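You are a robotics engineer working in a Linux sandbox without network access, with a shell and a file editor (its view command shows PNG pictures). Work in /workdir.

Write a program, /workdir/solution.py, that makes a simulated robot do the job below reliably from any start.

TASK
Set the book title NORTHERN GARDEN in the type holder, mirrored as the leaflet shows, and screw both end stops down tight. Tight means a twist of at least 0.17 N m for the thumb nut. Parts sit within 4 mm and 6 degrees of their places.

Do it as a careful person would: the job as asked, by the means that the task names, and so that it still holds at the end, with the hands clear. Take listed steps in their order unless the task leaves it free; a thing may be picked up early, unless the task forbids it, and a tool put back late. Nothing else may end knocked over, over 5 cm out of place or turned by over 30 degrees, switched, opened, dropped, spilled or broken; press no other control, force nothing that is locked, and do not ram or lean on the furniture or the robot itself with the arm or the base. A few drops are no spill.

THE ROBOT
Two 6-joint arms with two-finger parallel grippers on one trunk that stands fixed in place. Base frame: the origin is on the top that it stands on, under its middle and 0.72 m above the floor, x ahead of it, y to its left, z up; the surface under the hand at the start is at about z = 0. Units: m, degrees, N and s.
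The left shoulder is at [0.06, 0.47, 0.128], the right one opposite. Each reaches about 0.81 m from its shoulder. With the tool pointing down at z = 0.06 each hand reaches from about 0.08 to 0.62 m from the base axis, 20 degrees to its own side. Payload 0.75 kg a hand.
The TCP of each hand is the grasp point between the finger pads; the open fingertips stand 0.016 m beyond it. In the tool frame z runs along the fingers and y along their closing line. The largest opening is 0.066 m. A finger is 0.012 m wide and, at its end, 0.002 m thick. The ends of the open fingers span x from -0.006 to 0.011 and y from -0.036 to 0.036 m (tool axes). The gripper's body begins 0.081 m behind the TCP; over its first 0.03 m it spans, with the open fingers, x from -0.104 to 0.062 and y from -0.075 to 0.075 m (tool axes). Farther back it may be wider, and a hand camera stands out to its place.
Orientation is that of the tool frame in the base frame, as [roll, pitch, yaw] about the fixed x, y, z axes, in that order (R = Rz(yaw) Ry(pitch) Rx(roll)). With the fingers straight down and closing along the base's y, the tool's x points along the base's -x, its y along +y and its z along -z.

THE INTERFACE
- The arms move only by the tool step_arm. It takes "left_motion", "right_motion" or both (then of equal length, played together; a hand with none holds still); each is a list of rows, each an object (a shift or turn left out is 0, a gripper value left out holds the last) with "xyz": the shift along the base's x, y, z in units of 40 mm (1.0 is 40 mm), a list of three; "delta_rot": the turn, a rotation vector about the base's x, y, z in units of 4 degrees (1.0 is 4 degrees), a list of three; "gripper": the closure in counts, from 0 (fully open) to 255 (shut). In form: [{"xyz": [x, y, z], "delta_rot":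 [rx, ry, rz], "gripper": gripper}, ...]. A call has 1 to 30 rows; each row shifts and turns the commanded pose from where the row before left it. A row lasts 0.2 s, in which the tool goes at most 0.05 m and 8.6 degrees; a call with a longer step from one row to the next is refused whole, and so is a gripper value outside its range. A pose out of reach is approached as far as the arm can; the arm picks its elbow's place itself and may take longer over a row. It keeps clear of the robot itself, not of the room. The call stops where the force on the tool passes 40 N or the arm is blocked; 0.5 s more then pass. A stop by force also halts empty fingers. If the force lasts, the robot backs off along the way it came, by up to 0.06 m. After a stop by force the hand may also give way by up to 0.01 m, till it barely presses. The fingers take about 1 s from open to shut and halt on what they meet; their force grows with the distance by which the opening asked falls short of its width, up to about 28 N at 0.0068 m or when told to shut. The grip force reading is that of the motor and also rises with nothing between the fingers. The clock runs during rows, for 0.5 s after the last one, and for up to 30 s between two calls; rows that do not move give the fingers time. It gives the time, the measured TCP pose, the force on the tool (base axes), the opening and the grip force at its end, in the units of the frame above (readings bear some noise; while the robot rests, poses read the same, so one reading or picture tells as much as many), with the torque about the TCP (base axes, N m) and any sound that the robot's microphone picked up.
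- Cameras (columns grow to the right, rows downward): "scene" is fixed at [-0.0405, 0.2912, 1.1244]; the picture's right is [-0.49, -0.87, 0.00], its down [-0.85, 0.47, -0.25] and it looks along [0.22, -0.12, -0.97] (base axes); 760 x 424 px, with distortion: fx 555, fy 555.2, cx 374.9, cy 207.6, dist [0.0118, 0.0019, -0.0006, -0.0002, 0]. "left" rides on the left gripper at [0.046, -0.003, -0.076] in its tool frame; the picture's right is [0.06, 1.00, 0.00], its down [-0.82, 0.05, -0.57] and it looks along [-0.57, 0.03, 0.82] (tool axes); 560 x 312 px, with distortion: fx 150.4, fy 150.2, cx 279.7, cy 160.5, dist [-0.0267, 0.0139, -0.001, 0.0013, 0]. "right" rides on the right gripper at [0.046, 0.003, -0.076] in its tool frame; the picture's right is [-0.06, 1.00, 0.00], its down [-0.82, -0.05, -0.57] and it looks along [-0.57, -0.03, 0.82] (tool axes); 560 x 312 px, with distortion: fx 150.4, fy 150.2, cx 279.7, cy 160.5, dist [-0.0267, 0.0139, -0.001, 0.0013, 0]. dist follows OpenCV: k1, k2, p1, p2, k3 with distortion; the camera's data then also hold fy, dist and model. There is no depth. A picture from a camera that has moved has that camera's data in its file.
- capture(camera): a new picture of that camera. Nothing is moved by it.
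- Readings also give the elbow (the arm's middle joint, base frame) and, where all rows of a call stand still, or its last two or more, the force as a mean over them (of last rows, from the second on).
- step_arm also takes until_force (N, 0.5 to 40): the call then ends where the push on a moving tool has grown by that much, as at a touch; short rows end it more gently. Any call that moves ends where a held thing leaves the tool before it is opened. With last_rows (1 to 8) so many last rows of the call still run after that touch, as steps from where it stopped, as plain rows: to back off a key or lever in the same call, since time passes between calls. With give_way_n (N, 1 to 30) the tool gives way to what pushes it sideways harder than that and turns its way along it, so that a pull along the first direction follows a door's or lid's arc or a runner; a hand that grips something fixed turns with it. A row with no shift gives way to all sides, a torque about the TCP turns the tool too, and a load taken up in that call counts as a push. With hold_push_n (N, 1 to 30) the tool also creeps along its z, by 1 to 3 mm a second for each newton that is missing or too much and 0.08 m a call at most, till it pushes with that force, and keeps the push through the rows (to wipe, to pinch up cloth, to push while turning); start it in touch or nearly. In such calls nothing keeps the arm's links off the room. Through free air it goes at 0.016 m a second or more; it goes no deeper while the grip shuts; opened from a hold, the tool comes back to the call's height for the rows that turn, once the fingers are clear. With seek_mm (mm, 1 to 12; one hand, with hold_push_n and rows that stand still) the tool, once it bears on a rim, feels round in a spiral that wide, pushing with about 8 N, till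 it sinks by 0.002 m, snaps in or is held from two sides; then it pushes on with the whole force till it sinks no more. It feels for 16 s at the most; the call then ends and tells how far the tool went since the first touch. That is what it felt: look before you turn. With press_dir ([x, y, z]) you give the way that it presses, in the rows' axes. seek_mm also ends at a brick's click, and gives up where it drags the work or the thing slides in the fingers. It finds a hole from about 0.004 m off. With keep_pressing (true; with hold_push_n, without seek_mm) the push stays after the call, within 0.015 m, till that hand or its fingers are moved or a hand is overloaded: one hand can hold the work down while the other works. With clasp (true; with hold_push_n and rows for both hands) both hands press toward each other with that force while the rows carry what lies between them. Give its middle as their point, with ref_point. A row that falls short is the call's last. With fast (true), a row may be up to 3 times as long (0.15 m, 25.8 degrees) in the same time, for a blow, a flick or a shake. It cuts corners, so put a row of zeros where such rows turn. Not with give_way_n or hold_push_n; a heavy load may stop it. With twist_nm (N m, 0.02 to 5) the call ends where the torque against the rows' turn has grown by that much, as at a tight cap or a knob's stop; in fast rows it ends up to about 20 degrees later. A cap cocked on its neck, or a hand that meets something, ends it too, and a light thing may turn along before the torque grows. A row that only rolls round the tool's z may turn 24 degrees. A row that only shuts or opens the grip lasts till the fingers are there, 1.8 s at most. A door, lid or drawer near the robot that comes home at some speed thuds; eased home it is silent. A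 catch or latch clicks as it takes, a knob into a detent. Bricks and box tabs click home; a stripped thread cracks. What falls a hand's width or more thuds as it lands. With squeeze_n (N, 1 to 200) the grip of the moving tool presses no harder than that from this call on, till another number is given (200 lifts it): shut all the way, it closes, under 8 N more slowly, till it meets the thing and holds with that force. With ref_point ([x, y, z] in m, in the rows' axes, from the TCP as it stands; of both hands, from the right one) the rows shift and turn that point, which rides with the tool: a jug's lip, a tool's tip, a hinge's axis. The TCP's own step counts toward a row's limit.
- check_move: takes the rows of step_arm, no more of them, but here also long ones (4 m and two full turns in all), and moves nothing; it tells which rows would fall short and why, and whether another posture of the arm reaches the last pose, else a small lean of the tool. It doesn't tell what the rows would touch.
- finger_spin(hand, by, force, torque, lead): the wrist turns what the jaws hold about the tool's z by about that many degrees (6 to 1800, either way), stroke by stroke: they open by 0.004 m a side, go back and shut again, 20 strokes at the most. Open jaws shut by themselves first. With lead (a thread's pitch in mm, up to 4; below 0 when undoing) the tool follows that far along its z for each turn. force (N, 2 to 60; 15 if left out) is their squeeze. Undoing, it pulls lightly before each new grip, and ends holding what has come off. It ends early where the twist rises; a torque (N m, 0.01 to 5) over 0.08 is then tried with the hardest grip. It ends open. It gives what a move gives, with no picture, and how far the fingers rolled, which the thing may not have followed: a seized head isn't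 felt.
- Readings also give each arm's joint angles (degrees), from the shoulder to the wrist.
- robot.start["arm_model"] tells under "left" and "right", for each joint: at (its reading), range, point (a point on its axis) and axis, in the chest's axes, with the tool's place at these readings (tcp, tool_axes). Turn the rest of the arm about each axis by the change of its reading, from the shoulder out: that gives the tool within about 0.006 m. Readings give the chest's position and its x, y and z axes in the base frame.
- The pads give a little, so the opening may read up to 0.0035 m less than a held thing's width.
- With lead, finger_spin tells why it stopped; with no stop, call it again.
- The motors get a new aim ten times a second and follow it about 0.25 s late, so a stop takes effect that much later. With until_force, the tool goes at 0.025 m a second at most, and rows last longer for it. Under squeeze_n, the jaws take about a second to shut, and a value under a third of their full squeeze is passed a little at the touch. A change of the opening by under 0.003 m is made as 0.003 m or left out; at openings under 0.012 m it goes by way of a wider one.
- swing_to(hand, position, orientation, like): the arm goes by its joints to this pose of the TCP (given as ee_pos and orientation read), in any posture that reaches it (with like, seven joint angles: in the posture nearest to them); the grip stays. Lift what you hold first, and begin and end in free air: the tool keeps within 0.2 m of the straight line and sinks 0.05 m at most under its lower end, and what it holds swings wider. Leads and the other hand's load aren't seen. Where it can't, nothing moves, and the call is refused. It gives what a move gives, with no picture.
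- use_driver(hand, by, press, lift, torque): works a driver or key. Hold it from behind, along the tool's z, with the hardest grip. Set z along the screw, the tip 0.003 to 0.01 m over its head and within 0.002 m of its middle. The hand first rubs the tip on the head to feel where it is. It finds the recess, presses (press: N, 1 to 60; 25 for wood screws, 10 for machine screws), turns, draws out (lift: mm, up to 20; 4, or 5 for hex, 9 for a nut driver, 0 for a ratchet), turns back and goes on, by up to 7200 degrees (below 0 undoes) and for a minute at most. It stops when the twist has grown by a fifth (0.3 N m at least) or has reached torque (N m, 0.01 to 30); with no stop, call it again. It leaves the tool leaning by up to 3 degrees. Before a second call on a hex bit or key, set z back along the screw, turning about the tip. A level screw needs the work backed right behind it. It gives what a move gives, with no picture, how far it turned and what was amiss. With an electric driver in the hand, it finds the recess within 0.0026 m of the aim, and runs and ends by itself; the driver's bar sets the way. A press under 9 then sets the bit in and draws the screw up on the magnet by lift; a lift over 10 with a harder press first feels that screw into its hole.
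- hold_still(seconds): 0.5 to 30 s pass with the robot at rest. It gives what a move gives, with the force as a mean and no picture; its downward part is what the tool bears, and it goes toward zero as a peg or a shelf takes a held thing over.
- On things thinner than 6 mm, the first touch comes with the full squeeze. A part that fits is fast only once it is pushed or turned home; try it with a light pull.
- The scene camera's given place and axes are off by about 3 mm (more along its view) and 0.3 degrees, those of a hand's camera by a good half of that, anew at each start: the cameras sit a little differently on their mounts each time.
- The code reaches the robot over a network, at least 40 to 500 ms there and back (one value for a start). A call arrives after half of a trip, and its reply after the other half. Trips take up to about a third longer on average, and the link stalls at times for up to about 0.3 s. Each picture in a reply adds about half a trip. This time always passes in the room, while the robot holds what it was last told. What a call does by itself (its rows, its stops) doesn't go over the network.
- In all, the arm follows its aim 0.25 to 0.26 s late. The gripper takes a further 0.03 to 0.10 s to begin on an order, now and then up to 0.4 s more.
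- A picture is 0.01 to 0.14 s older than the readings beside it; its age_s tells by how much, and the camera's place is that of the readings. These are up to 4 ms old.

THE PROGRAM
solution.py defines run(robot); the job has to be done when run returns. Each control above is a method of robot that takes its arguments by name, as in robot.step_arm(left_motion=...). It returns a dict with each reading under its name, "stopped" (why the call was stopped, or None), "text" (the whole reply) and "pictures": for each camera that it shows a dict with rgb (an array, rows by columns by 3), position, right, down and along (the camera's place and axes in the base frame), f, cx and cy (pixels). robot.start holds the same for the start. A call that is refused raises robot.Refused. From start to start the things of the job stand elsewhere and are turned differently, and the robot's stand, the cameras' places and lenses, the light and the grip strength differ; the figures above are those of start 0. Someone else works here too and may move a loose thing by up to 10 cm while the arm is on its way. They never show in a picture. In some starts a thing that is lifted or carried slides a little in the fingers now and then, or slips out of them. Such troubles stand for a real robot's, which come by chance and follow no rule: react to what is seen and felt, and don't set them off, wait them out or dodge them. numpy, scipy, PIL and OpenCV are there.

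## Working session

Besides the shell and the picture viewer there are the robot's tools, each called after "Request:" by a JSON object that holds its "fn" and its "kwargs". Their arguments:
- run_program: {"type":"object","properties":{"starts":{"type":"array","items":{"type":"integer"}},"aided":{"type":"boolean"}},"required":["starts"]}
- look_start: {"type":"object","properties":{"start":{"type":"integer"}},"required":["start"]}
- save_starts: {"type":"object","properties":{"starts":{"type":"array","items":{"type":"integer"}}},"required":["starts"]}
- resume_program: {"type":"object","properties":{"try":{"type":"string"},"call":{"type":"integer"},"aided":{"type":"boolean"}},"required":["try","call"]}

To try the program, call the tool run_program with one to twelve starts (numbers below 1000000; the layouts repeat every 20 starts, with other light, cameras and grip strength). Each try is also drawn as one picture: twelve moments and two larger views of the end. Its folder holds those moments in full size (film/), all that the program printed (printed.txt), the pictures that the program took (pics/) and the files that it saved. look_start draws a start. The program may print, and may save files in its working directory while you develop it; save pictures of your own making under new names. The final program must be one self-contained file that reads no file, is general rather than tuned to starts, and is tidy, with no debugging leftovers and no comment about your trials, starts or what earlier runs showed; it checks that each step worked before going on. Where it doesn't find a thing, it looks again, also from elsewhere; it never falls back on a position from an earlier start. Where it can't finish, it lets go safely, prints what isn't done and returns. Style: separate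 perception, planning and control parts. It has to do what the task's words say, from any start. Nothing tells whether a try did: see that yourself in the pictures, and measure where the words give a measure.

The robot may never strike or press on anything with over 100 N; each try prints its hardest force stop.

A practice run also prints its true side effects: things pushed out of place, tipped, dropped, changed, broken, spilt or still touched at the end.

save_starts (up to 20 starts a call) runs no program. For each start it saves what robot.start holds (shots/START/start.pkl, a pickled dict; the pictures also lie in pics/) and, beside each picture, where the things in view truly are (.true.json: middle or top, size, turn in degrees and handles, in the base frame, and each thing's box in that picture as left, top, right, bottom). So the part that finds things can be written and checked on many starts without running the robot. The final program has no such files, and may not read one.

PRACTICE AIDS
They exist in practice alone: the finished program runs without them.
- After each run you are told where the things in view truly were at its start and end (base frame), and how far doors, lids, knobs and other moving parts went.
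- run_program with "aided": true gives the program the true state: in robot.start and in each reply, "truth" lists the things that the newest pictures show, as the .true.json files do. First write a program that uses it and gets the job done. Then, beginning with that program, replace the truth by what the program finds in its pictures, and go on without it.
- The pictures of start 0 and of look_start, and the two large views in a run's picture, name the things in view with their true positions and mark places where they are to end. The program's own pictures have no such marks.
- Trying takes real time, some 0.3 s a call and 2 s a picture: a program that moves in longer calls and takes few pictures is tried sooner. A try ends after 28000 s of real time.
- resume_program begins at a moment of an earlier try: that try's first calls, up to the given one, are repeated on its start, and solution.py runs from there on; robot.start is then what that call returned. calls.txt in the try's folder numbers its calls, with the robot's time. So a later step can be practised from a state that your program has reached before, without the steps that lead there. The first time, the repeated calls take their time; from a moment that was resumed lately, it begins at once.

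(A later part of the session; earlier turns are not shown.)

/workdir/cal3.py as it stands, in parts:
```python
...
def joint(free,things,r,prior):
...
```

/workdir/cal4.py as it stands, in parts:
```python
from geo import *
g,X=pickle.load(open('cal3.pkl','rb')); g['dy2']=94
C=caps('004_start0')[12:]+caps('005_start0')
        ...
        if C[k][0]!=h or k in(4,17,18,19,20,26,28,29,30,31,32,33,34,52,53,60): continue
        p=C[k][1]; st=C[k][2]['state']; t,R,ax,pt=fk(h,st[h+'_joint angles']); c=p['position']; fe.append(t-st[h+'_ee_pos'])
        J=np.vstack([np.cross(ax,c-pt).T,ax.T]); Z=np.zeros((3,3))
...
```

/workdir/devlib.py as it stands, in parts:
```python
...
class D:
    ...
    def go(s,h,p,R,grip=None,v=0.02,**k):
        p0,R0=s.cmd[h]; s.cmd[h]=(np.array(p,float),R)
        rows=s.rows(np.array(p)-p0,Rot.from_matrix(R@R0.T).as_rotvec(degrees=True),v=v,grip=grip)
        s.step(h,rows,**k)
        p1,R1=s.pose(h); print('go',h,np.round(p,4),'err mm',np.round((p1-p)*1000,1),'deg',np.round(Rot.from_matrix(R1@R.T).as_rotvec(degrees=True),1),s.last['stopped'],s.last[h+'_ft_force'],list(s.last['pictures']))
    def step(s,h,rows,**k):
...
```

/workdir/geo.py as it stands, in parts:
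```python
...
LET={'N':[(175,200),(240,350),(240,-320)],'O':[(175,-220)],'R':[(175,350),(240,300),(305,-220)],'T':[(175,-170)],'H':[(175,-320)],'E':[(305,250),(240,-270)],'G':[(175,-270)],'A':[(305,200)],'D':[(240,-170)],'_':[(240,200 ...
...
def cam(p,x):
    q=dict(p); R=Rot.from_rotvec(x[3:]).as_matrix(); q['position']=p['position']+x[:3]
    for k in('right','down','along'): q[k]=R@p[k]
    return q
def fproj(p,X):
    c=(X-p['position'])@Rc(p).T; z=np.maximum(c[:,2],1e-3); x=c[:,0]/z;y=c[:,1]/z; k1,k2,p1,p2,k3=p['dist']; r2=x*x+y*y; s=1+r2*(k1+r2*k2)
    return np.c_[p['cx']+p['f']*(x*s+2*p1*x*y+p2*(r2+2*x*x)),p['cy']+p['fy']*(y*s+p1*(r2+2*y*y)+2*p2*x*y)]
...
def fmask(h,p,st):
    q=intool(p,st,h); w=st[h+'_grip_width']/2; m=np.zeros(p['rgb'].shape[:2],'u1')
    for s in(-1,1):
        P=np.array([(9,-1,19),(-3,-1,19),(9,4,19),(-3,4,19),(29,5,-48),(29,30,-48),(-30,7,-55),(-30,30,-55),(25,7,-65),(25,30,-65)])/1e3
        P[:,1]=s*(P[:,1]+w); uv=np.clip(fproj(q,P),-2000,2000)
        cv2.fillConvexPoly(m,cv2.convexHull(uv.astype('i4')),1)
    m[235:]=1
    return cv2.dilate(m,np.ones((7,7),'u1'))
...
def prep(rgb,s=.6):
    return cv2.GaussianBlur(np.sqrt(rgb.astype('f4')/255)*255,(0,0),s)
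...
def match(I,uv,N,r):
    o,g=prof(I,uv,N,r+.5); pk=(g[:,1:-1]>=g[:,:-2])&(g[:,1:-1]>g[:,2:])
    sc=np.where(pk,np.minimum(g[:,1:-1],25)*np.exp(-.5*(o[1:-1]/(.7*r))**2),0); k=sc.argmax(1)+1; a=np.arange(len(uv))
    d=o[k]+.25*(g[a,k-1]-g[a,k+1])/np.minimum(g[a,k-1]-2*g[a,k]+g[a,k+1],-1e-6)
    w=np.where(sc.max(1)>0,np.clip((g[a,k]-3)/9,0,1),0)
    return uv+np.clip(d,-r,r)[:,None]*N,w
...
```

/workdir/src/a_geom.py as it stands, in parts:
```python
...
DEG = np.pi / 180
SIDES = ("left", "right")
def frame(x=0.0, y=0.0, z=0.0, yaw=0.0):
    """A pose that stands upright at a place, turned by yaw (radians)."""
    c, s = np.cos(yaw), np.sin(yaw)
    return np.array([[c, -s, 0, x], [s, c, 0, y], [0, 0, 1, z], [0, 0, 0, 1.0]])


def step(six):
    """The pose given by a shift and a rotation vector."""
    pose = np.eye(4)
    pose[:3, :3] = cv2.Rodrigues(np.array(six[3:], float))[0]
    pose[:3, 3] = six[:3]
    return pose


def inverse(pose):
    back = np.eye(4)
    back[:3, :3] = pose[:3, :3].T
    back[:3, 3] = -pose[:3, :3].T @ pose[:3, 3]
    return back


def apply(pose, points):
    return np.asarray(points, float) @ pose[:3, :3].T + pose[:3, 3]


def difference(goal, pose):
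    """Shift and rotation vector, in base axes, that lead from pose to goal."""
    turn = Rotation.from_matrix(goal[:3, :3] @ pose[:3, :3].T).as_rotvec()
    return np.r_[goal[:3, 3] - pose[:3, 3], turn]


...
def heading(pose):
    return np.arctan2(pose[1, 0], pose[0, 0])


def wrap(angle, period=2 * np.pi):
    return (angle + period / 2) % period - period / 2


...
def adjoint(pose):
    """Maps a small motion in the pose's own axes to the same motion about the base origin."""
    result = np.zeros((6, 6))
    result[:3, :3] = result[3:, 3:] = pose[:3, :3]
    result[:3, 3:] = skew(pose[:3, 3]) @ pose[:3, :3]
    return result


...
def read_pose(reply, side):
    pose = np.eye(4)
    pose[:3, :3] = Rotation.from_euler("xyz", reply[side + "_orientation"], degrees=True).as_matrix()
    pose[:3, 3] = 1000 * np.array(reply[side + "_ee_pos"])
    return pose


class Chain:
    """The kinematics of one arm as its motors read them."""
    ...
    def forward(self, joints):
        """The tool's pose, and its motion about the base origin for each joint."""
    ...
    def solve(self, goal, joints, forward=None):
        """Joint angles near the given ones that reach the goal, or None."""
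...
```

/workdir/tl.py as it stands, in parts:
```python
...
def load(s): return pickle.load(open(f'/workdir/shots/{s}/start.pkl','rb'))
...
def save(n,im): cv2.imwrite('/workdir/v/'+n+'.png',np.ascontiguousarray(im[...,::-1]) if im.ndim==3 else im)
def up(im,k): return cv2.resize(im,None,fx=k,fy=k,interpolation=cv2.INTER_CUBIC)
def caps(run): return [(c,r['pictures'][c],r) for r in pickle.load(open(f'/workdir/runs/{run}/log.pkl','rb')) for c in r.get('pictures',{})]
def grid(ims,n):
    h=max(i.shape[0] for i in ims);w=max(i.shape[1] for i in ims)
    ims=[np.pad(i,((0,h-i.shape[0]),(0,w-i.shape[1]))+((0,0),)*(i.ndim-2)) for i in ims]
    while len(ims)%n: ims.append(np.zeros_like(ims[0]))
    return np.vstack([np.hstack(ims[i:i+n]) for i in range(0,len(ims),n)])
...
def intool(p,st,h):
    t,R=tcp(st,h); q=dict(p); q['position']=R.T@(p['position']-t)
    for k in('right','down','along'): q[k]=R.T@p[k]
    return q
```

Request:
{"fn": "run_program", "kwargs": {"starts": [2,8,13,18,19]}}

```text
start 2: the program ran to its end; ended at 122 s after 78 calls; force stops 0; side effects: none; picture: runs/011_start2/film.png
truly, at the start (base frame, m): type holder middle [0.22, 0.015, 0.024], turned -90.0 degrees; brass letter middle [0.175, 0.2, 0.02], turned -90.0 degrees; brass letter middle [0.175, -0.22, 0.02], turned -90.0 degrees; brass letter middle [0.175, 0.35, 0.02], turned -90.0 degrees; brass letter middle [0.175, -0.17, 0.02], turned -90.0 degrees; brass letter middle [0.175, -0.32, 0.02], turned -90.0 degrees; brass letter middle [0.305, 0.25, 0.02], turned -90.0 degrees; brass letter middle [0.24, 0.3, 0.02], turned -90.0 degrees; brass letter middle [0.24, 0.35, 0.02], turned -90.0 degrees; blank spacer middle [0.24, 0.2, 0.018], turned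 -90.0 degrees; brass letter middle [0.175, -0.27, 0.02], turned -90.0 degrees; brass letter middle [0.305, 0.2, 0.02], turned -90.0 degrees; brass letter middle [0.305, -0.22, 0.02], turned -90.0 degrees; brass letter middle [0.24, -0.17, 0.02], turned -90.0 degrees; brass letter middle [0.24, -0.27, 0.02], turned -90.0 degrees; brass letter middle [0.24, -0.32, 0.02], turned -90.0 degrees
truly, at the end (base frame, m): type holder middle [0.22, 0.015, 0.024], turned -90.0 degrees; brass letter middle [0.175, 0.2, 0.02], turned -90.0 degrees; brass letter middle [0.175, -0.22, 0.02], turned -90.0 degrees; brass letter middle [0.175, 0.35, 0.02], turned -90.0 degrees; brass letter middle [0.175, -0.17, 0.02], turned -90.0 degrees; brass letter middle [0.175, -0.32, 0.02], turned -90.0 degrees; brass letter middle [0.305, 0.25, 0.02], turned -90.0 degrees; brass letter middle [0.24, 0.3, 0.02], turned -90.0 degrees; brass letter middle [0.24, 0.35, 0.02], turned -90.0 degrees; blank spacer middle [0.24, 0.2, 0.018], turned -90.0 degrees; brass letter middle [0.175, -0.27, 0.02], turned -90.0 degrees; brass letter middle [0.305, 0.2, 0.02], turned -90.0 degrees; brass letter middle [0.305, -0.22, 0.02], turned -90.0 degrees; brass letter middle [0.24, -0.17, 0.02], turned -90.0 degrees; brass letter middle [0.24, -0.27, 0.02], turned -90.0 degrees; brass letter middle [0.24, -0.32, 0.02], turned -90.0 degrees

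start 8: the program ran to its end; ended at 128 s after 78 calls; force stops 0; side effects: none; picture: runs/011_start8/film.png
truly, at the start (base frame, m): type holder middle [0.22, 0.015, 0.024], turned -90.0 degrees; brass letter middle [0.175, 0.2, 0.02], turned -90.0 degrees; brass letter middle [0.175, -0.22, 0.02], turned -90.0 degrees; brass letter middle [0.175, 0.35, 0.02], turned -90.0 degrees; brass letter middle [0.175, -0.17, 0.02], turned -90.0 degrees; brass letter middle [0.175, -0.32, 0.02], turned -90.0 degrees; brass letter middle [0.305, 0.25, 0.02], turned -90.0 degrees; brass letter middle [0.24, 0.3, 0.02], turned -90.0 degrees; brass letter middle [0.24, 0.35, 0.02], turned -90.0 degrees; blank spacer middle [0.24, 0.2, 0.018], turned -90.0 degrees; brass letter middle [0.175, -0.27, 0.02], turned -90.0 degrees; brass letter middle [0.305, 0.2, 0.02], turned -90.0 degrees; brass letter middle [0.305, -0.22, 0.02], turned -90.0 degrees; brass letter middle [0.24, -0.17, 0.02], turned -90.0 degrees; brass letter middle [0.24, -0.27, 0.02], turned -90.0 degrees; brass letter middle [0.24, -0.32, 0.02], turned -90.0 degrees
truly, at the end (base frame, m): type holder middle [0.22, 0.015, 0.024], turned -90.0 degrees; brass letter middle [0.175, 0.2, 0.02], turned -90.0 degrees; brass letter middle [0.175, -0.22, 0.02], turned -90.0 degrees; brass letter middle [0.175, 0.35, 0.02], turned -90.0 degrees; brass letter middle [0.175, -0.17, 0.02], turned -90.0 degrees; brass letter middle [0.175, -0.32, 0.02], turned -90.0 degrees; brass letter middle [0.305, 0.25, 0.02], turned -90.0 degrees; brass letter middle [0.24, 0.3, 0.02], turned -90.0 degrees; brass letter middle [0.24, 0.35, 0.02], turned -90.0 degrees; blank spacer middle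 [0.24, 0.2, 0.018], turned -90.0 degrees; brass letter middle [0.175, -0.27, 0.02], turned -90.0 degrees; brass letter middle [0.305, 0.2, 0.02], turned -90.0 degrees; brass letter middle [0.305, -0.22, 0.02], turned -90.0 degrees; brass letter middle [0.24, -0.17, 0.02], turned -90.0 degrees; brass letter middle [0.24, -0.27, 0.02], turned -90.0 degrees; brass letter middle [0.24, -0.32, 0.02], turned -90.0 degrees

start 13: the program ran to its end; ended at 127 s after 78 calls; force stops 0; side effects: none; picture: runs/011_start13/film.png
truly, at the start (base frame, m): type holder middle [0.22, 0.015, 0.024], turned -90.0 degrees; brass letter middle [0.175, 0.2, 0.02], turned -90.0 degrees; brass letter middle [0.175, -0.22, 0.02], turned -90.0 degrees; brass letter middle [0.175, 0.35, 0.02], turned -90.0 degrees; brass letter middle [0.175, -0.17, 0.02], turned -90.0 degrees; brass letter middle [0.175, -0.32, 0.02], turned -90.0 degrees; brass letter middle [0.305, 0.25, 0.02], turned -90.0 degrees; brass letter middle [0.24, 0.3, 0.02], turned -90.0 degrees; brass letter middle [0.24, 0.35, 0.02], turned -90.0 degrees; blank spacer middle [0.24, 0.2, 0.018], turned -90.0 degrees; brass letter middle [0.175, -0.27, 0.02], turned -90.0 degrees; brass letter middle [0.305, 0.2, 0.02], turned -90.0 degrees; brass letter middle [0.305, -0.22, 0.02], turned -90.0 degrees; brass letter middle [0.24, -0.17, 0.02], turned -90.0 degrees; brass letter middle [0.24, -0.27, 0.02], turned -90.0 degrees; brass letter middle [0.24, -0.32, 0.02], turned -90.0 degrees
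truly, at the end (base frame, m): type holder middle [0.22, 0.015, 0.024], turned -90.0 degrees; brass letter middle [0.175, 0.2, 0.02], turned -90.0 degrees; brass letter middle [0.175, -0.22, 0.02], turned -90.0 degrees; brass letter middle [0.175, 0.35, 0.02], turned -90.0 degrees; brass letter middle [0.175, -0.17, 0.02], turned -90.0 degrees; brass letter middle [0.175, -0.32, 0.02], turned -90.0 degrees; brass letter middle [0.305, 0.25, 0.02], turned -90.0 degrees; brass letter middle [0.24, 0.3, 0.02], turned -90.0 degrees; brass letter middle [0.24, 0.35, 0.02], turned -90.0 degrees; blank spacer middle [0.24, 0.2, 0.018], turned -90.0 degrees; brass letter middle [0.175, -0.27, 0.02], turned -90.0 degrees; brass letter middle [0.305, 0.2, 0.02], turned -90.0 degrees; brass letter middle [0.305, -0.22, 0.02], turned -90.0 degrees; brass letter middle [0.24, -0.17, 0.02], turned -90.0 degrees; brass letter middle [0.24, -0.27, 0.02], turned -90.0 degrees; brass letter middle [0.24, -0.32, 0.02], turned -90.0 degrees

start 18: the program ran to its end; ended at 125 s after 78 calls; force stops 0; side effects: none; picture: runs/011_start18/film.png
truly, at the start (base frame, m): type holder middle [0.22, 0.015, 0.024], turned -90.0 degrees; brass letter middle [0.175, 0.2, 0.02], turned -90.0 degrees; brass letter middle [0.175, -0.22, 0.02], turned -90.0 degrees; brass letter middle [0.175, 0.35, 0.02], turned -90.0 degrees; brass letter middle [0.175, -0.17, 0.02], turned -90.0 degrees; brass letter middle [0.175, -0.32, 0.02], turned -90.0 degrees; brass letter middle [0.305, 0.25, 0.02], turned -90.0 degrees; brass letter middle [0.24, 0.3, 0.02], turned -90.0 degrees; brass letter middle [0.24, 0.35, 0.02], turned -90.0 degrees; blank spacer middle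 [0.24, 0.2, 0.018], turned -90.0 degrees; brass letter middle [0.175, -0.27, 0.02], turned -90.0 degrees; brass letter middle [0.305, 0.2, 0.02], turned -90.0 degrees; brass letter middle [0.305, -0.22, 0.02], turned -90.0 degrees; brass letter middle [0.24, -0.17, 0.02], turned -90.0 degrees; brass letter middle [0.24, -0.27, 0.02], turned -90.0 degrees; brass letter middle [0.24, -0.32, 0.02], turned -90.0 degrees
truly, at the end (base frame, m): type holder middle [0.22, 0.015, 0.024], turned -90.0 degrees; brass letter middle [0.175, 0.2, 0.02], turned -90.0 degrees; brass letter middle [0.175, -0.22, 0.02], turned -90.0 degrees; brass letter middle [0.175, 0.35, 0.02], turned -90.0 degrees; brass letter middle [0.175, -0.17, 0.02], turned -90.0 degrees; brass letter middle [0.175, -0.32, 0.02], turned -90.0 degrees; brass letter middle [0.305, 0.25, 0.02], turned -90.0 degrees; brass letter middle [0.24, 0.3, 0.02], turned -90.0 degrees; blank spacer middle [0.24, 0.2, 0.018], turned -90.0 degrees; brass letter middle [0.175, -0.27, 0.02], turned -90.0 degrees; brass letter middle [0.305, 0.2, 0.02], turned -90.0 degrees; brass letter middle [0.305, -0.22, 0.02], turned -90.0 degrees; brass letter middle [0.24, -0.17, 0.02], turned -90.0 degrees; brass letter middle [0.24, -0.27, 0.02], turned -90.0 degrees; brass letter middle [0.24, -0.32, 0.02], turned -90.0 degrees; blank spacer middle [0.175, 0.3, 0.018], turned -90.0 degrees

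start 19: the program ran to its end; ended at 132 s after 78 calls; force stops 0; side effects: none; picture: runs/011_start19/film.png
truly, at the start (base frame, m): type holder middle [0.22, 0.015, 0.024], turned -90.0 degrees; brass letter middle [0.175, 0.2, 0.02], turned -90.0 degrees; brass letter middle [0.175, -0.22, 0.02], turned -90.0 degrees; brass letter middle [0.175, 0.35, 0.02], turned -90.0 degrees; brass letter middle [0.175, -0.17, 0.02], turned -90.0 degrees; brass letter middle [0.175, -0.32, 0.02], turned -90.0 degrees; brass letter middle [0.305, 0.25, 0.02], turned -90.0 degrees; brass letter middle [0.24, 0.3, 0.02], turned -90.0 degrees; brass letter middle [0.24, 0.35, 0.02], turned -90.0 degrees; blank spacer middle [0.24, 0.2, 0.018], turned -90.0 degrees; brass letter middle [0.175, -0.27, 0.02], turned -90.0 degrees; brass letter middle [0.305, 0.2, 0.02], turned -90.0 degrees; brass letter middle [0.305, -0.22, 0.02], turned -90.0 degrees; brass letter middle [0.24, -0.17, 0.02], turned -90.0 degrees; brass letter middle [0.24, -0.27, 0.02], turned -90.0 degrees; brass letter middle [0.24, -0.32, 0.02], turned -90.0 degrees
truly, at the end (base frame, m): type holder middle [0.22, 0.015, 0.024], turned -90.0 degrees; brass letter middle [0.175, 0.2, 0.02], turned -90.0 degrees; brass letter middle [0.175, -0.22, 0.02], turned -90.0 degrees; brass letter middle [0.175, 0.35, 0.02], turned -90.0 degrees; brass letter middle [0.175, -0.17, 0.02], turned -90.0 degrees; brass letter middle [0.175, -0.32, 0.02], turned -90.0 degrees; brass letter middle [0.305, 0.25, 0.02], turned -90.0 degrees; brass letter middle [0.24, 0.3, 0.02], turned -90.0 degrees; brass letter middle [0.24, 0.35, 0.02], turned -90.0 degrees; blank spacer middle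 [0.24, 0.2, 0.018], turned -90.0 degrees; brass letter middle [0.175, -0.27, 0.02], turned -90.0 degrees; brass letter middle [0.305, 0.2, 0.02], turned -90.0 degrees; brass letter middle [0.305, -0.22, 0.02], turned -90.0 degrees; brass letter middle [0.24, -0.17, 0.02], turned -90.0 degrees; brass letter middle [0.24, -0.27, 0.02], turned -90.0 degrees; brass letter middle [0.24, -0.32, 0.02], turned -90.0 degrees
```

```bash
cd /workdir; ls runs
```

```text
002_start1
003_start0
004_start0
005_start0
005_start3
006_start0
007_start1
008_start1
009_start1
010_start1
011_start13
011_start18
011_start19
011_start2
011_start8
```

```bash
cd /workdir; cat > gly0.py <<'E'
from geo import *
g,X=pickle.load(open('cal3.pkl','rb'))
C=caps('004_start0')[12:]+caps('005_start0')
S=8; u=(np.arange(26*S)+.5)/S-13; U,V=np.meshgrid(u,u)   # image right = -y, down = -x
acc={}
for k in X:
    h,p,r=C[k]; q=cam(p,X[k]); m=fmask(h,p,r['state'])
    for n,ps in LET.items():
        for x,y in ps:
            c=np.array([x,y,30.])/1e3; d=c-q['position']; dist=np.linalg.norm(d)
            if dist>.2 or -d[2]/dist<.8: continue
            P=np.c_[x-V.ravel(),y-U.ravel(),np.full(U.size,30.)]/1e3; uv=fproj(q,P).astype('f4')
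            if uv.min()<2 or uv[:,0].max()>557 or uv[:,1].max()>230 or m[uv[:,1].astype(int),uv[:,0].astype(int)].any(): continue
            im=cv2.remap(p['rgb'],uv[:,0].reshape(U.shape),uv[:,1].reshape(U.shape),cv2.INTER_CUBIC)
            acc.setdefault(n,[]).append((dist,im))
ims=[]
for n,l in acc.items():
    l.sort(key=lambda a:a[0]); im=np.mean([a[1] for a in l[:2]],0).astype('u1')[:,::-1].copy()
    for t in(-10,-5,0,5,10):
        a=int((13+t)*S); im[a,::4]=(255,0,0); im[::4,a]=(255,0,0)
    cv2.putText(im,f'{n} {len(l)} {l[0][0]:.2f}',(2,14),0,.5,(0,255,255)); ims.append(im)
save('a',grid(ims,5))
E
python gly0.py
```

```text
(no output)
```

View /workdir/v/a.png

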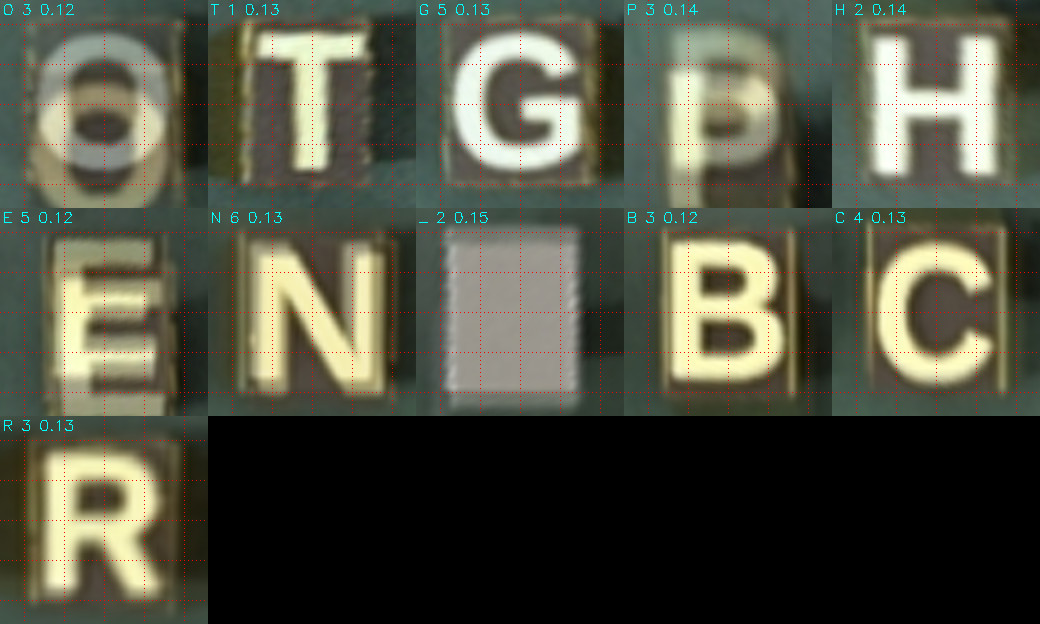

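```bash
cd /workdir; cat > /tmp/a.py <<'E'
import sys; sys.path.insert(0,'/workdir')
from tl import *
ims=[]
for run,ks in(('011_start2',(14,15,16)),('011_start18',(14,15,16))):
    C=caps(run)
    for k in ks:
        h,p,r=C[k]; im=(255*(p['rgb'][105:225,190:370]/255.)**.5).astype('u1'); ims.append(up(im,3)); print(h,r['state'][h+'_grip_width'])
save('a',grid(ims,3))
E
python /tmp/a.py
```

```text
left 0.066
left 0.035
left 0.014
left 0.066
left 0.0351
left 0.014
```

View /workdir/v/a.png

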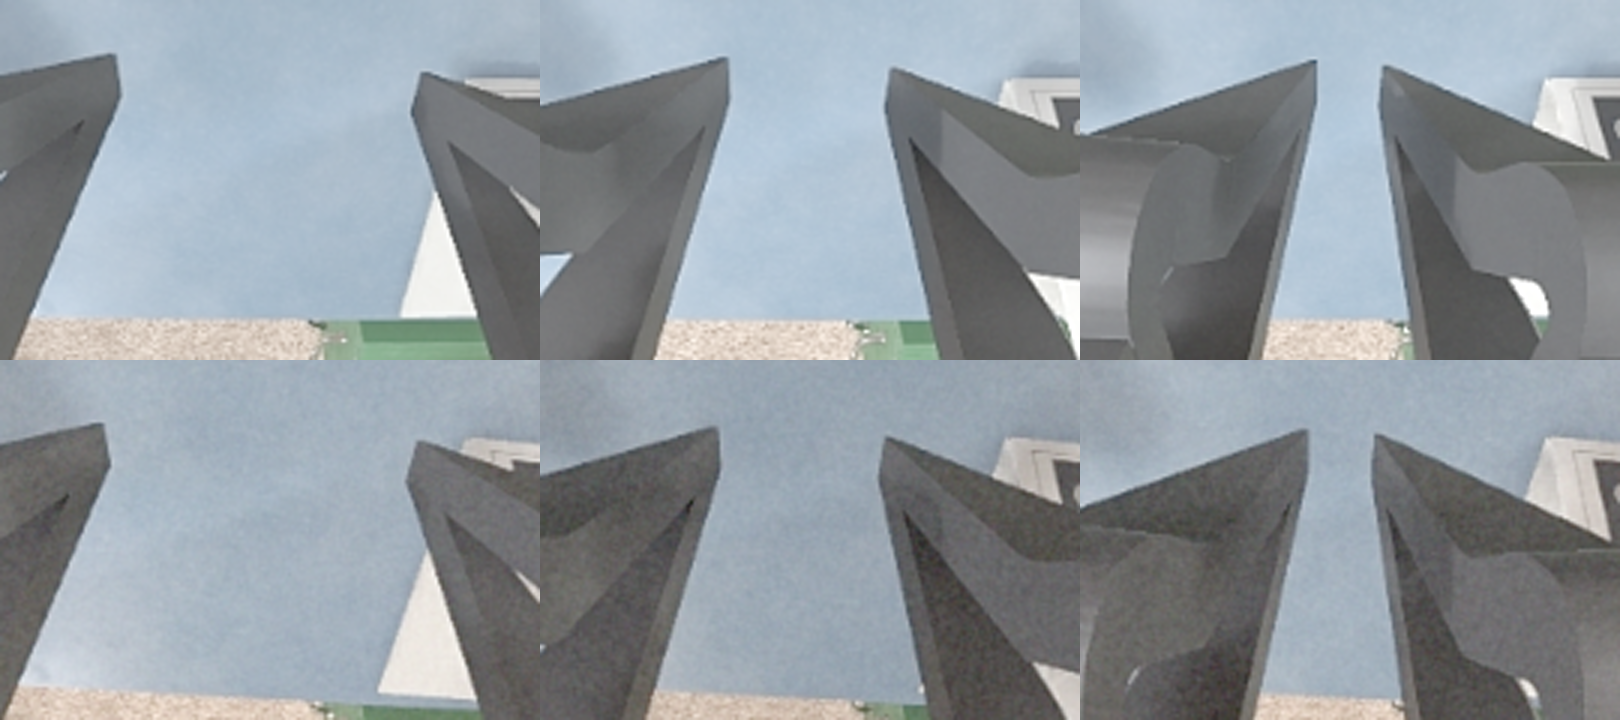

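```bash
cd /workdir; cat > fing.py <<'E'
from geo import *
D=[]
for run in ('011_start2','011_start8','011_start13','011_start18','011_start19'):
    C=caps(run)
    for k in (14,15,16,31,32,33):
        h,p,r=C[k]; D.append((run+h,intool(p,r['state'],h),r['state'][h+'_grip_width']*500,prep(p['rgb'])))
keys=sorted(set(d[0] for d in D))
g=np.array([7,0,17,-2,0,17,-14,0,19,12.,0.])
def segs(g,w):
    A=[g[0],g[1],g[2]];B=[g[3],g[4],g[5]];Cc=[g[6],g[7],-18];O=[g[8],g[9],-10]; A2=[g[0],g[1]+g[10],g[2]]
    S=np.array([(A2,O),(A,B),(B,Cc)],float); out=[]
    for s in(1,-1):
        Q=S.copy(); Q[...,1]=s*(Q[...,1]+w); out+=list(Q)
    return np.array(out)/1e3
t=np.linspace(.12,.9,14)
def pts(g,w): S=segs(g,w); return (S[:,None,0]+t[None,:,None]*(S[:,None,1]-S[:,None,0])).reshape(-1,3),np.repeat(S[:,1]-S[:,0],len(t),0)
x=np.r_[g,np.zeros(6*len(keys))]; n=len(g)
for r in (8,6,4,3,2,2):
    obs=[]
    for k,p,w,I in D:
        j=n+6*keys.index(k); q=cam(p,x[j:j+6]/1e3); P,T=pts(x,w); uv=fproj(q,P); T=fproj(q,P+T*1e-3)-uv; T/=np.linalg.norm(T,axis=1)[:,None]; N=np.c_[-T[:,1],T[:,0]]
        M,ww=match(I,uv,N,r); obs.append((j,p,w,M,N,ww))
    def f(x):
        e=[((fproj(cam(p,x[j:j+6]/1e3),pts(x,w)[0])-M)*N).sum(1)*ww for j,p,w,M,N,ww in obs]
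        e=np.concatenate(e); e=np.sign(e)*np.sqrt(np.log1p((e/(r/5))**2))*r/5
        return np.r_[e/.5,(x[n:].reshape(-1,6)/[1.8,1.8,1.8,3.2,3.2,3.2]).ravel(),(x[2]-x[5])*3,(x[1]-x[4])*2,(x[:n]-g)*.1]
    s=least_squares(f,x,max_nfev=8); x=s.x; print(r,x[:n],np.median(abs(s.fun[:-80]))*.5)
print(x[n:].reshape(-1,6))
ims=[]
for (k,p,w,I),(j,*_) in list(zip(D,obs))[::5]:
    im=up((255*(p['rgb'][105:225,190:370]/255.)**.5).astype('u1'),3)
    for u in fproj(cam(p,x[j:j+6]/1e3),pts(x,w)[0]): cv2.circle(im,tuple(int(round(v)) for v in (u-[190,105]+.5)*3-.5),1,(255,0,0),-1)
    ims.append(im)
save('a',grid(ims,3))
E
python fing.py
```

```text
8 [  9.49   0.08  15.18  -1.76   0.1   15.13 -13.45   3.46  13.44  21.8   22.93] 0.1988762782147449
6 [ 11.72   0.07  16.02  -1.53   0.08  16.06 -13.94   3.51   7.91  27.54  21.54] 0.08734360833145886
4 [  6.4    0.08  15.82  -1.49   0.07  16.   -13.94   3.5   12.85  19.86  27.39] 0.09521891584222014
3 [  7.6    0.06  15.94  -1.55   0.09  15.99 -13.9    3.49  11.17  19.99  26.19] 0.07416724183780951
2 [  7.36   0.07  15.95  -1.53   0.08  15.97 -13.88   3.48  11.4   18.59  26.92] 0.07223038074807361
2 [  7.69   0.07  15.97  -1.53   0.08  15.99 -13.88   3.48  10.8   18.33  27.14] 0.07126353143797715
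[[ 1.71 -0.02 -0.84 -4.35  0.2  -1.  ]
 [-2.1  -0.07  0.77 -2.88 -0.59 -3.88]
 [-0.25  2.01  2.85 -2.68  0.68  1.61]
 [-0.91 -1.49  1.69  1.62 -0.25  5.09]
 [ 0.4   1.35  1.08 -3.38  0.2   2.5 ]
 [-0.21 -0.71 -1.43  3.95 -0.04  3.78]
 [-0.83  0.08 -0.56 -1.01  0.18 -1.52]
 [ 2.49 -0.89 -3.71 -1.71  0.33  0.32]
 [-0.09  2.84  1.29 -5.06 -0.28  0.72]
 [ 0.02  1.06 -0.95 -1.36 -0.33  1.12]]
```

View /workdir/v/a.png

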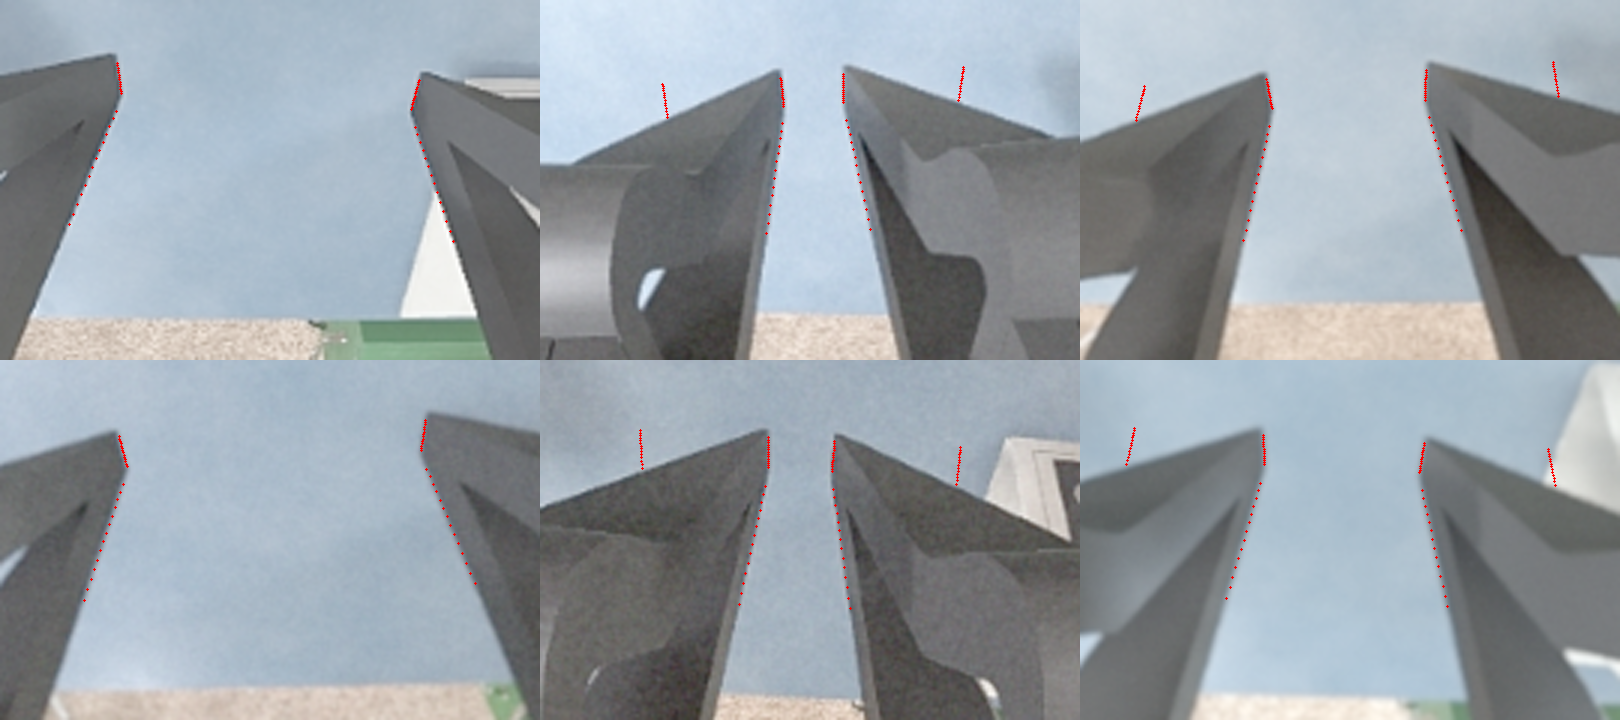

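```bash
cd /workdir; sed -i 's/g=np.array(\[7,0,17,-2,0,17,-14,0,19,12.,0.\])/g=np.array([8.5,0,16,-1.5,0,16,-13.9,3.5,17,14.,0.5])/; s/(x\[:n\]-g)\*.1\]/(x[:n]-g)*.1,(x[10]-.5)*5]/' fing.py; python fing.py | head -7
```

```text
8 [  8.47   0.09  15.64  -1.57   0.11  15.66 -13.89   3.53  11.75  23.26   0.7 ] 0.16916695291084022
6 [  8.42   0.1   16.35  -1.53   0.08  16.28 -13.98   3.51  14.65   5.8    0.57] 0.1303751507733859
4 [  8.35   0.11  16.04  -1.52   0.08  15.95 -13.82   3.45  13.92   9.85   0.77] 0.12346501168242652
3 [  8.39   0.11  16.06  -1.53   0.08  15.97 -13.81   3.45  13.2   13.02   0.69] 0.12013746570107597
2 [  8.4    0.12  16.08  -1.54   0.08  15.98 -13.77   3.43  13.04  13.77   0.62] 0.11315633176994574
2 [  8.4    0.12  16.08  -1.54   0.08  15.99 -13.79   3.44  13.05  13.76   0.62] 0.11418833845150442
[[ 1.83 -0.18 -0.58 -4.27  0.59 -3.92]
```

View /workdir/v/a.png

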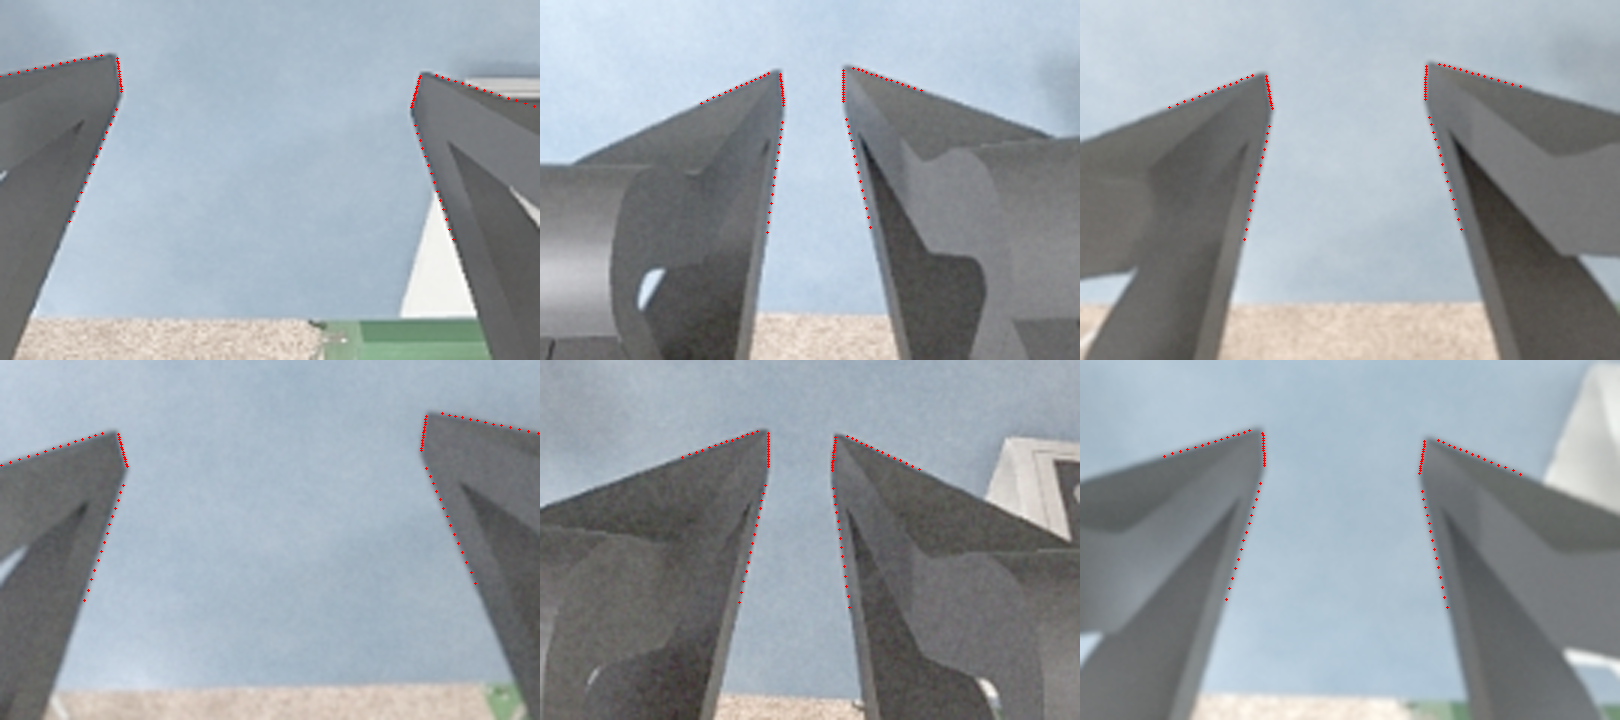

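```bash
cd /workdir; cat > src/c_shapes.py <<'E'

TRAY = 8.0            # height of the surface that the parts stand on
SORT_LENGTH = 21.0    # a sort's size across its row
LETTER_HEIGHT, SPACER_HEIGHT = 23.0, 20.0
SPACER, SPACER_WIDTH = " ", 16.0

# The holder, from the middle of its foot; its rows run along y.
BASE_TOP, ROW_FLOOR, ROW_RIM = 8.0, 24.0, 32.0
ROW_OFFSET, ROW_WIDTH, ROW_END = 20.35, 22.0, 68.9
STUD_OFFSET, STUD_TOP = 113.0, 30.0
DOTS = [(-43.3, 108.0), (-43.3, 94.0)]

# An end stop, from the foot of its hole; its nose points along -y.
STOP_WIDTH, STOP_PLATE, STOP_HEIGHT = 20.4, 8.0, 32.0
STOP_TAIL, STOP_BACK, STOP_FRONT, STOP_NOSE, NOSE_FOOT = 12.0, 27.0, 35.0, 44.0, 16.0
STOP_HOLE = 3.6
NUT_RADIUS, NUT_HEIGHT, NUT_HOLE = 12.5, 12.0, 2.6
FINGER_TIP, PAD_MIDDLE = 16.0, 3.4


class Shape:
    """Edges by which a thing is found in pictures, and boxes that hide what lies behind it.

    A polarity of 1 says that the left side of an edge, seen from above, is the brighter.
    """

    def __init__(self, name, height, spacing, weight=25.0):
        self.name, self.height, self.spacing, self.weight = name, height, spacing, weight
        self.points, self.tangents = np.zeros((0, 3)), np.zeros((0, 3))
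        self.polarity, self.boxes = np.zeros(0, int), np.zeros((0, 2, 3))

    def path(self, corners, polarity=0):
        corners = np.array(corners, float)
        legs = np.diff(corners, axis=0)
        ends = np.r_[0, np.cumsum(np.linalg.norm(legs, axis=1))]
        count = max(2, int(round(ends[-1] / self.spacing)))
        along = (np.arange(count) + 0.5) * ends[-1] / count
        leg = np.searchsorted(ends, along) - 1
        direction = legs[leg] / np.diff(ends)[leg, None]
        self.points = np.r_[self.points, corners[leg] + direction * (along - ends[leg])[:, None]]
        self.tangents = np.r_[self.tangents, direction * ends[-1] / count]
        self.polarity = np.r_[self.polarity, np.full(count, polarity)]

    def loop(self, corners, z, polarity=0):
        self.path([(x, y, z) for x, y in list(corners) + [corners[0]]], polarity)

    def circle(self, x, y, z, radius, polarity=0):
        turns = np.arange(48) * np.pi / 24
        self.loop(np.c_[x + radius * np.cos(turns), y + radius * np.sin(turns)], z, polarity)

    def box(self, one, other, edges=""):
        """A box with its top ("t"), bottom ("b") and vertical ("v") edges as asked."""
        low, high = np.minimum(one, other).astype(float), np.maximum(one, other).astype(float)
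        self.boxes = np.r_[self.boxes, [[low, high]]]
        corners = [(low[0], low[1]), (high[0], low[1]), (high[0], high[1]), (low[0], high[1])]
        for a, b in zip(corners, corners[1:] + corners[:1]):
            for letter, start, end in (("t", (*a, high[2]), (*b, high[2])), ("b", (*a, low[2]), (*b, low[2])),
                                       ("v", (*a, low[2]), (*a, high[2]))):
                if letter in edges:
                    self.path([start, end])

    @property
    def corners(self):
        return np.array([c for box in self.boxes for c in itertools.product(*box.T)])


def letter_shape(name):
    width, outline = GLYPHS[name]
    shape = Shape(name, LETTER_HEIGHT, 1.1)
    shape.width = width
    shape.loops = [np.array(part.split(), float).reshape(-1, 2) / 10 for part in outline.split("|")]
    for loop in shape.loops:
        shape.loop(loop, LETTER_HEIGHT, polarity=1)
    shape.box((-SORT_LENGTH / 2, -width / 2, 0), (SORT_LENGTH / 2, width / 2, LETTER_HEIGHT - 0.5))
    return shape


def spacer_shape():
    shape = Shape(SPACER, SPACER_HEIGHT, 1.5)
    shape.width = SPACER_WIDTH
    shape.box((-SORT_LENGTH / 2, -SPACER_WIDTH / 2, 0), (SORT_LENGTH / 2, SPACER_WIDTH / 2, SPACER_HEIGHT), "t")
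    shape.face = [(x, y, SPACER_HEIGHT) for x in (-7, 0, 7) for y in (-5, 0, 5)]
    return shape


def nut_shape():
    shape = Shape("nut", NUT_HEIGHT, 1.3)
    shape.circle(0, 0, NUT_HEIGHT, NUT_RADIUS, polarity=1)
    shape.circle(0, 0, NUT_HEIGHT, NUT_HOLE, polarity=-1)
    for x, y in ((11.5, 4.8), (8.8, 8.8), (4.8, 11.5)):
        shape.box((-x, -y, 0), (x, y, NUT_HEIGHT - 0.5))
    shape.face = [(8 * np.cos(t), 8 * np.sin(t), NUT_HEIGHT) for t in np.arange(9) * 0.7]
    return shape


def stop_shape():
    shape = Shape("stop", STOP_HEIGHT, 1.8, weight=40.0)
    half = STOP_WIDTH / 2
    profile = [(STOP_TAIL, 0), (STOP_TAIL, STOP_PLATE), (-STOP_BACK, STOP_PLATE), (-STOP_BACK, STOP_HEIGHT),
               (-STOP_NOSE, STOP_HEIGHT), (-STOP_NOSE, NOSE_FOOT), (-STOP_FRONT, NOSE_FOOT), (-STOP_FRONT, 0)]
    for x in (-half, half):
        shape.path([(x, y, z) for y, z in profile + profile[:1]])
    for y, z in profile:
        shape.path([(-half, y, z), (half, y, z)])
    shape.circle(0, 0, STOP_PLATE, STOP_HOLE, polarity=-1)
    shape.box((-half, STOP_TAIL, 0), (half, -STOP_FRONT, STOP_PLATE))
    shape.box((-half, -STOP_BACK, 0), (half, -STOP_FRONT, STOP_HEIGHT))
    shape.box((-half, -STOP_BACK, NOSE_FOOT), (half, -STOP_NOSE, STOP_HEIGHT))
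    shape.face = ([(x, y, STOP_HEIGHT) for x in (-6, 6) for y in (-31, -40)]
                  + [(x, y, STOP_PLATE) for x in (-7, 7) for y in (7, -8, -18)])
    return shape


def holder_shape():
    shape = Shape("holder", ROW_RIM, 3.0, weight=120.0)
    (base_x, base_y), (block_x, block_y) = (48.7, 134.7), (43.0, 77.1)
    inner, outer = ROW_OFFSET - ROW_WIDTH / 2, ROW_OFFSET + ROW_WIDTH / 2
    shape.box((-base_x, -base_y, 0), (base_x, base_y, BASE_TOP), "t")
    shape.box((-block_x, -block_y, BASE_TOP), (block_x, block_y, ROW_FLOOR), "bv")
    shape.box((-inner, -block_y, ROW_FLOOR), (inner, block_y, ROW_RIM))
    rim = []
    for s in (1, -1):
        shape.box((s * outer, -block_y, ROW_FLOOR), (s * block_x, block_y, ROW_RIM))
        shape.box((s * inner, -s * ROW_END, ROW_FLOOR), (s * outer, -s * block_y, ROW_RIM))
        row = [(s * outer, s * block_y), (s * outer, -s * ROW_END), (s * inner, -s * ROW_END), (s * inner, s * block_y)]
        rim += [(s * block_x, -s * block_y), (s * block_x, s * block_y)] + row
        shape.loop(row, ROW_FLOOR)
    shape.loop(rim, ROW_RIM)
    shape.spacing = 1.5
    for x, y in DOTS:
        shape.circle(x, y, BASE_TOP, 4.2)
    return shape


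def finger_shape(sign):
    """The outline of a fingertip in the tool frame, with the jaws shut."""
    shape = Shape("finger", 0.0, 1.3)
    outline = [(11.4, 9.3, -1.0), (8.4, 0.6, FINGER_TIP), (8.4, 0.1, FINGER_TIP), (-1.5, 0.1, FINGER_TIP), (-13.8, 3.45, -18.0)]
    shape.path(np.array(outline) * [1, sign, 1], polarity=-sign)
    shape.hull = np.array(outline + [(20, 31, -44), (29, 30, -48), (-30, 7, -55), (-30, 30, -55), (25, 7, -65),
                                     (25, 30, -65)]) * [1, sign, 1]
    return shape


LETTERS = {name: letter_shape(name) for name in GLYPHS}
SHAPES = {shape.name: shape for shape in [*LETTERS.values(), spacer_shape(), nut_shape(), stop_shape(), holder_shape()]}
E
cat > glyboot.py <<'E'
import numpy as np, cv2, textwrap
S=20
def outline(mask,eps=.16):
    # mask rows = -v (down), cols = +u ; thing frame x=v, y=u
    cs,hi=cv2.findContours(mask.astype('u1'),cv2.RETR_CCOMP,cv2.CHAIN_APPROX_NONE); parts=[]; c0=mask.shape[0]/2-.5
    for c,h in zip(cs,hi[0]):
        if cv2.contourArea(c)<3*S*S: continue
        p=cv2.approxPolyDP(c,eps*S,True)[:,0].astype(float); q=np.c_[-(p[:,1]-c0),p[:,0]-c0]/S
        area=(q[:,0]*np.roll(q[:,1],-1)-q[:,1]*np.roll(q[:,0],-1)).sum()
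        if (area>0)!=(h[3]<0): q=q[::-1]
        parts.append(' '.join(str(int(round(v*10))) for v in q.ravel()))
    return ' | '.join(parts)
def write(G):
    s='''
# ========================================================================== perception

# For each letter: the width of its body, and the outline of its mirrored face in tenths
# of a mm (x toward the letter's top, y along its row).
GLYPHS = {
'''
    for k in sorted(G):
        w,o=G[k]; L=textwrap.wrap(o,96)
        s+=f'    "{k}": ({w:.1f}, '+'\n                '.join('"'+l+(' "' if i<len(L)-1 else '"') for i,l in enumerate(L))+'),\n'
    open('/workdir/src/b_glyphs.py','w').write(s+'}\n')
if __name__=='__main__':
    u=(np.arange(26*S)+.5)/S-13; U,V=np.meshgrid(u,-u)
    rect=lambda a,b,c,d:(U>a)&(U<b)&(V>c)&(V<d)
    ell=lambda x,y,a,b:((abs(U-x)/a)**2.3+(abs(V-y)/b)**2.3<1)
    def poly(*p):
        m=np.zeros(U.shape,'u1'); p=np.array(p); cv2.fillPoly(m,[np.c_[(p[:,0]+13)*S,(13-p[:,1])*S].astype('i4')],1); return m>0
    def bowl(l,r,b,t):
        c=(b+t)/2;h=(t-b)/2; x=r-min(h*1.1,8.5)
        return (rect(l,x,b,t)|ell(x,c,r-x,h)&(U>x-.1))&~((rect(l+3.7,x,b+2.9,t-2.9)|ell(x,c,r-x-3.7,h-2.9))&(U>l+3.7))
    H=8.5; ring=lambda x,a:ell(x,0,a,8.7)&~ell(x,0,a-3.7,5.7)
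    G={'A':(19,poly((-8.3,-H),(-2.1,H),(2.1,H),(8.3,-H))&~poly((-4.6,-H-.1),(-3.2,-4.2),(3.2,-4.2),(4.6,-H-.1))&~poly((-2.3,-1.3),(0,5.5),(2.3,-1.3))),
    'B':(17,bowl(-7.2,6.4,-1.2,H)|bowl(-7.2,7.2,-H,1.7)),
    'C':(18,ring(.4,7.8)&~poly((1,0),(9,5.5),(9,-5.5))),
    'D':(18,bowl(-7.4,7.4,-H,H)),
    'E':(15,rect(-6.2,-2.5,-H,H)|rect(-6.2,6.2,5.5,H)|rect(-6.2,5.6,-1.3,1.6)|rect(-6.2,6.2,-H,-5.5)),
    'F':(15,rect(-6,-2.3,-H,H)|rect(-6,6,5.5,H)|rect(-6,5.4,-1.7,1.2)),
    'G':(18.5,ring(0,8.2)&~poly((0,.5),(9,4.5),(9,.5))|rect(0,8.2,-2.6,.5)|rect(4.7,8.2,-6,0)),
    'H':(17.5,rect(-7.6,-3.9,-H,H)|rect(3.9,7.6,-H,H)|rect(-7,7,-1.3,1.7)),
    'N':(18,rect(-7.7,-4.2,-H,H)|rect(4.2,7.7,-H,H)|poly((-7.7,H),(-3.7,H),(7.7,-H),(3.7,-H))),
    'O':(19,ring(0,8.1)),
    'P':(16,bowl(-6.8,6.8,-2.8,H)|rect(-6.8,-3.1,-H,H)),
    'R':(17,bowl(-7.3,6.8,-2.2,H)|rect(-7.3,-3.6,-H,H)|poly((-1,-1.5),(3.2,-1),(7.4,-H),(3.2,-H))),
    'T':(16,rect(-6.8,6.8,5.5,H)|rect(-1.85,1.85,-H,H))}
    write({k:(w,outline(m)) for k,(w,m) in G.items()})
E
python glyboot.py
cat > src/d_view.py <<'E'


class View:
    """One picture of a hand's camera, and what can be measured in it."""

    BINS = 16

    def __init__(self, picture):
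        self.focal = np.array([picture["f"], picture.get("fy", picture["f"])])
        self.centre = np.array([picture["cx"], picture["cy"]])
        self.distortion = np.array(picture.get("dist", np.zeros(5)), float)
        self.rgb = picture["rgb"]
        self.size = np.array(self.rgb.shape[1::-1])
        self.image = cv2.GaussianBlur(255 * (self.rgb.astype(np.float32) / 255) ** 0.7, (0, 0), 0.6)
        self.blocked = np.zeros(self.rgb.shape[:2], np.uint8)
        self.blocked[int(0.72 * self.size[1]):] = 1
        across, down = (cv2.Sobel(self.image, cv2.CV_32F, *d, scale=0.125) for d in ((1, 0), (0, 1)))
        slopes = [np.cos(a) * across + np.sin(a) * down for a in np.arange(self.BINS // 2) * 2 * np.pi / self.BINS]
        rising = [s.sum(axis=2) / 3 ** 0.5 for s in slopes]
        rising += [-r for r in rising]
        plain = [np.linalg.norm(s, axis=2) for s in slopes] * 2
        strength = np.maximum(np.array(plain + rising, np.float32), 0)
        self.response = strength / (strength + 12)

    @staticmethod
    def given_pose(picture):
        pose = np.eye(4)
        axes = np.array([picture["right"], picture["down"], picture["along"]]).T
        pose[:3, :3], pose[:3, 3] = Rotation.from_matrix(axes).as_matrix(), 1000 * np.array(picture["position"])
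        return pose

    def project(self, points):
        """Pixels of points that are given in the camera's frame."""
        k1, k2, p1, p2, k3 = self.distortion
        depth = np.maximum(points[..., 2], 1.0)
        x, y = np.clip(points[..., 0] / depth, -4, 4), np.clip(points[..., 1] / depth, -4, 4)
        r2 = x * x + y * y
        scale = 1 + r2 * (k1 + r2 * (k2 + r2 * k3))
        bent = np.stack([x * scale + 2 * p1 * x * y + p2 * (r2 + 2 * x * x),
                         y * scale + p1 * (r2 + 2 * y * y) + 2 * p2 * x * y], axis=-1)
        return self.centre + self.focal * bent

    def motion(self, relative, points):
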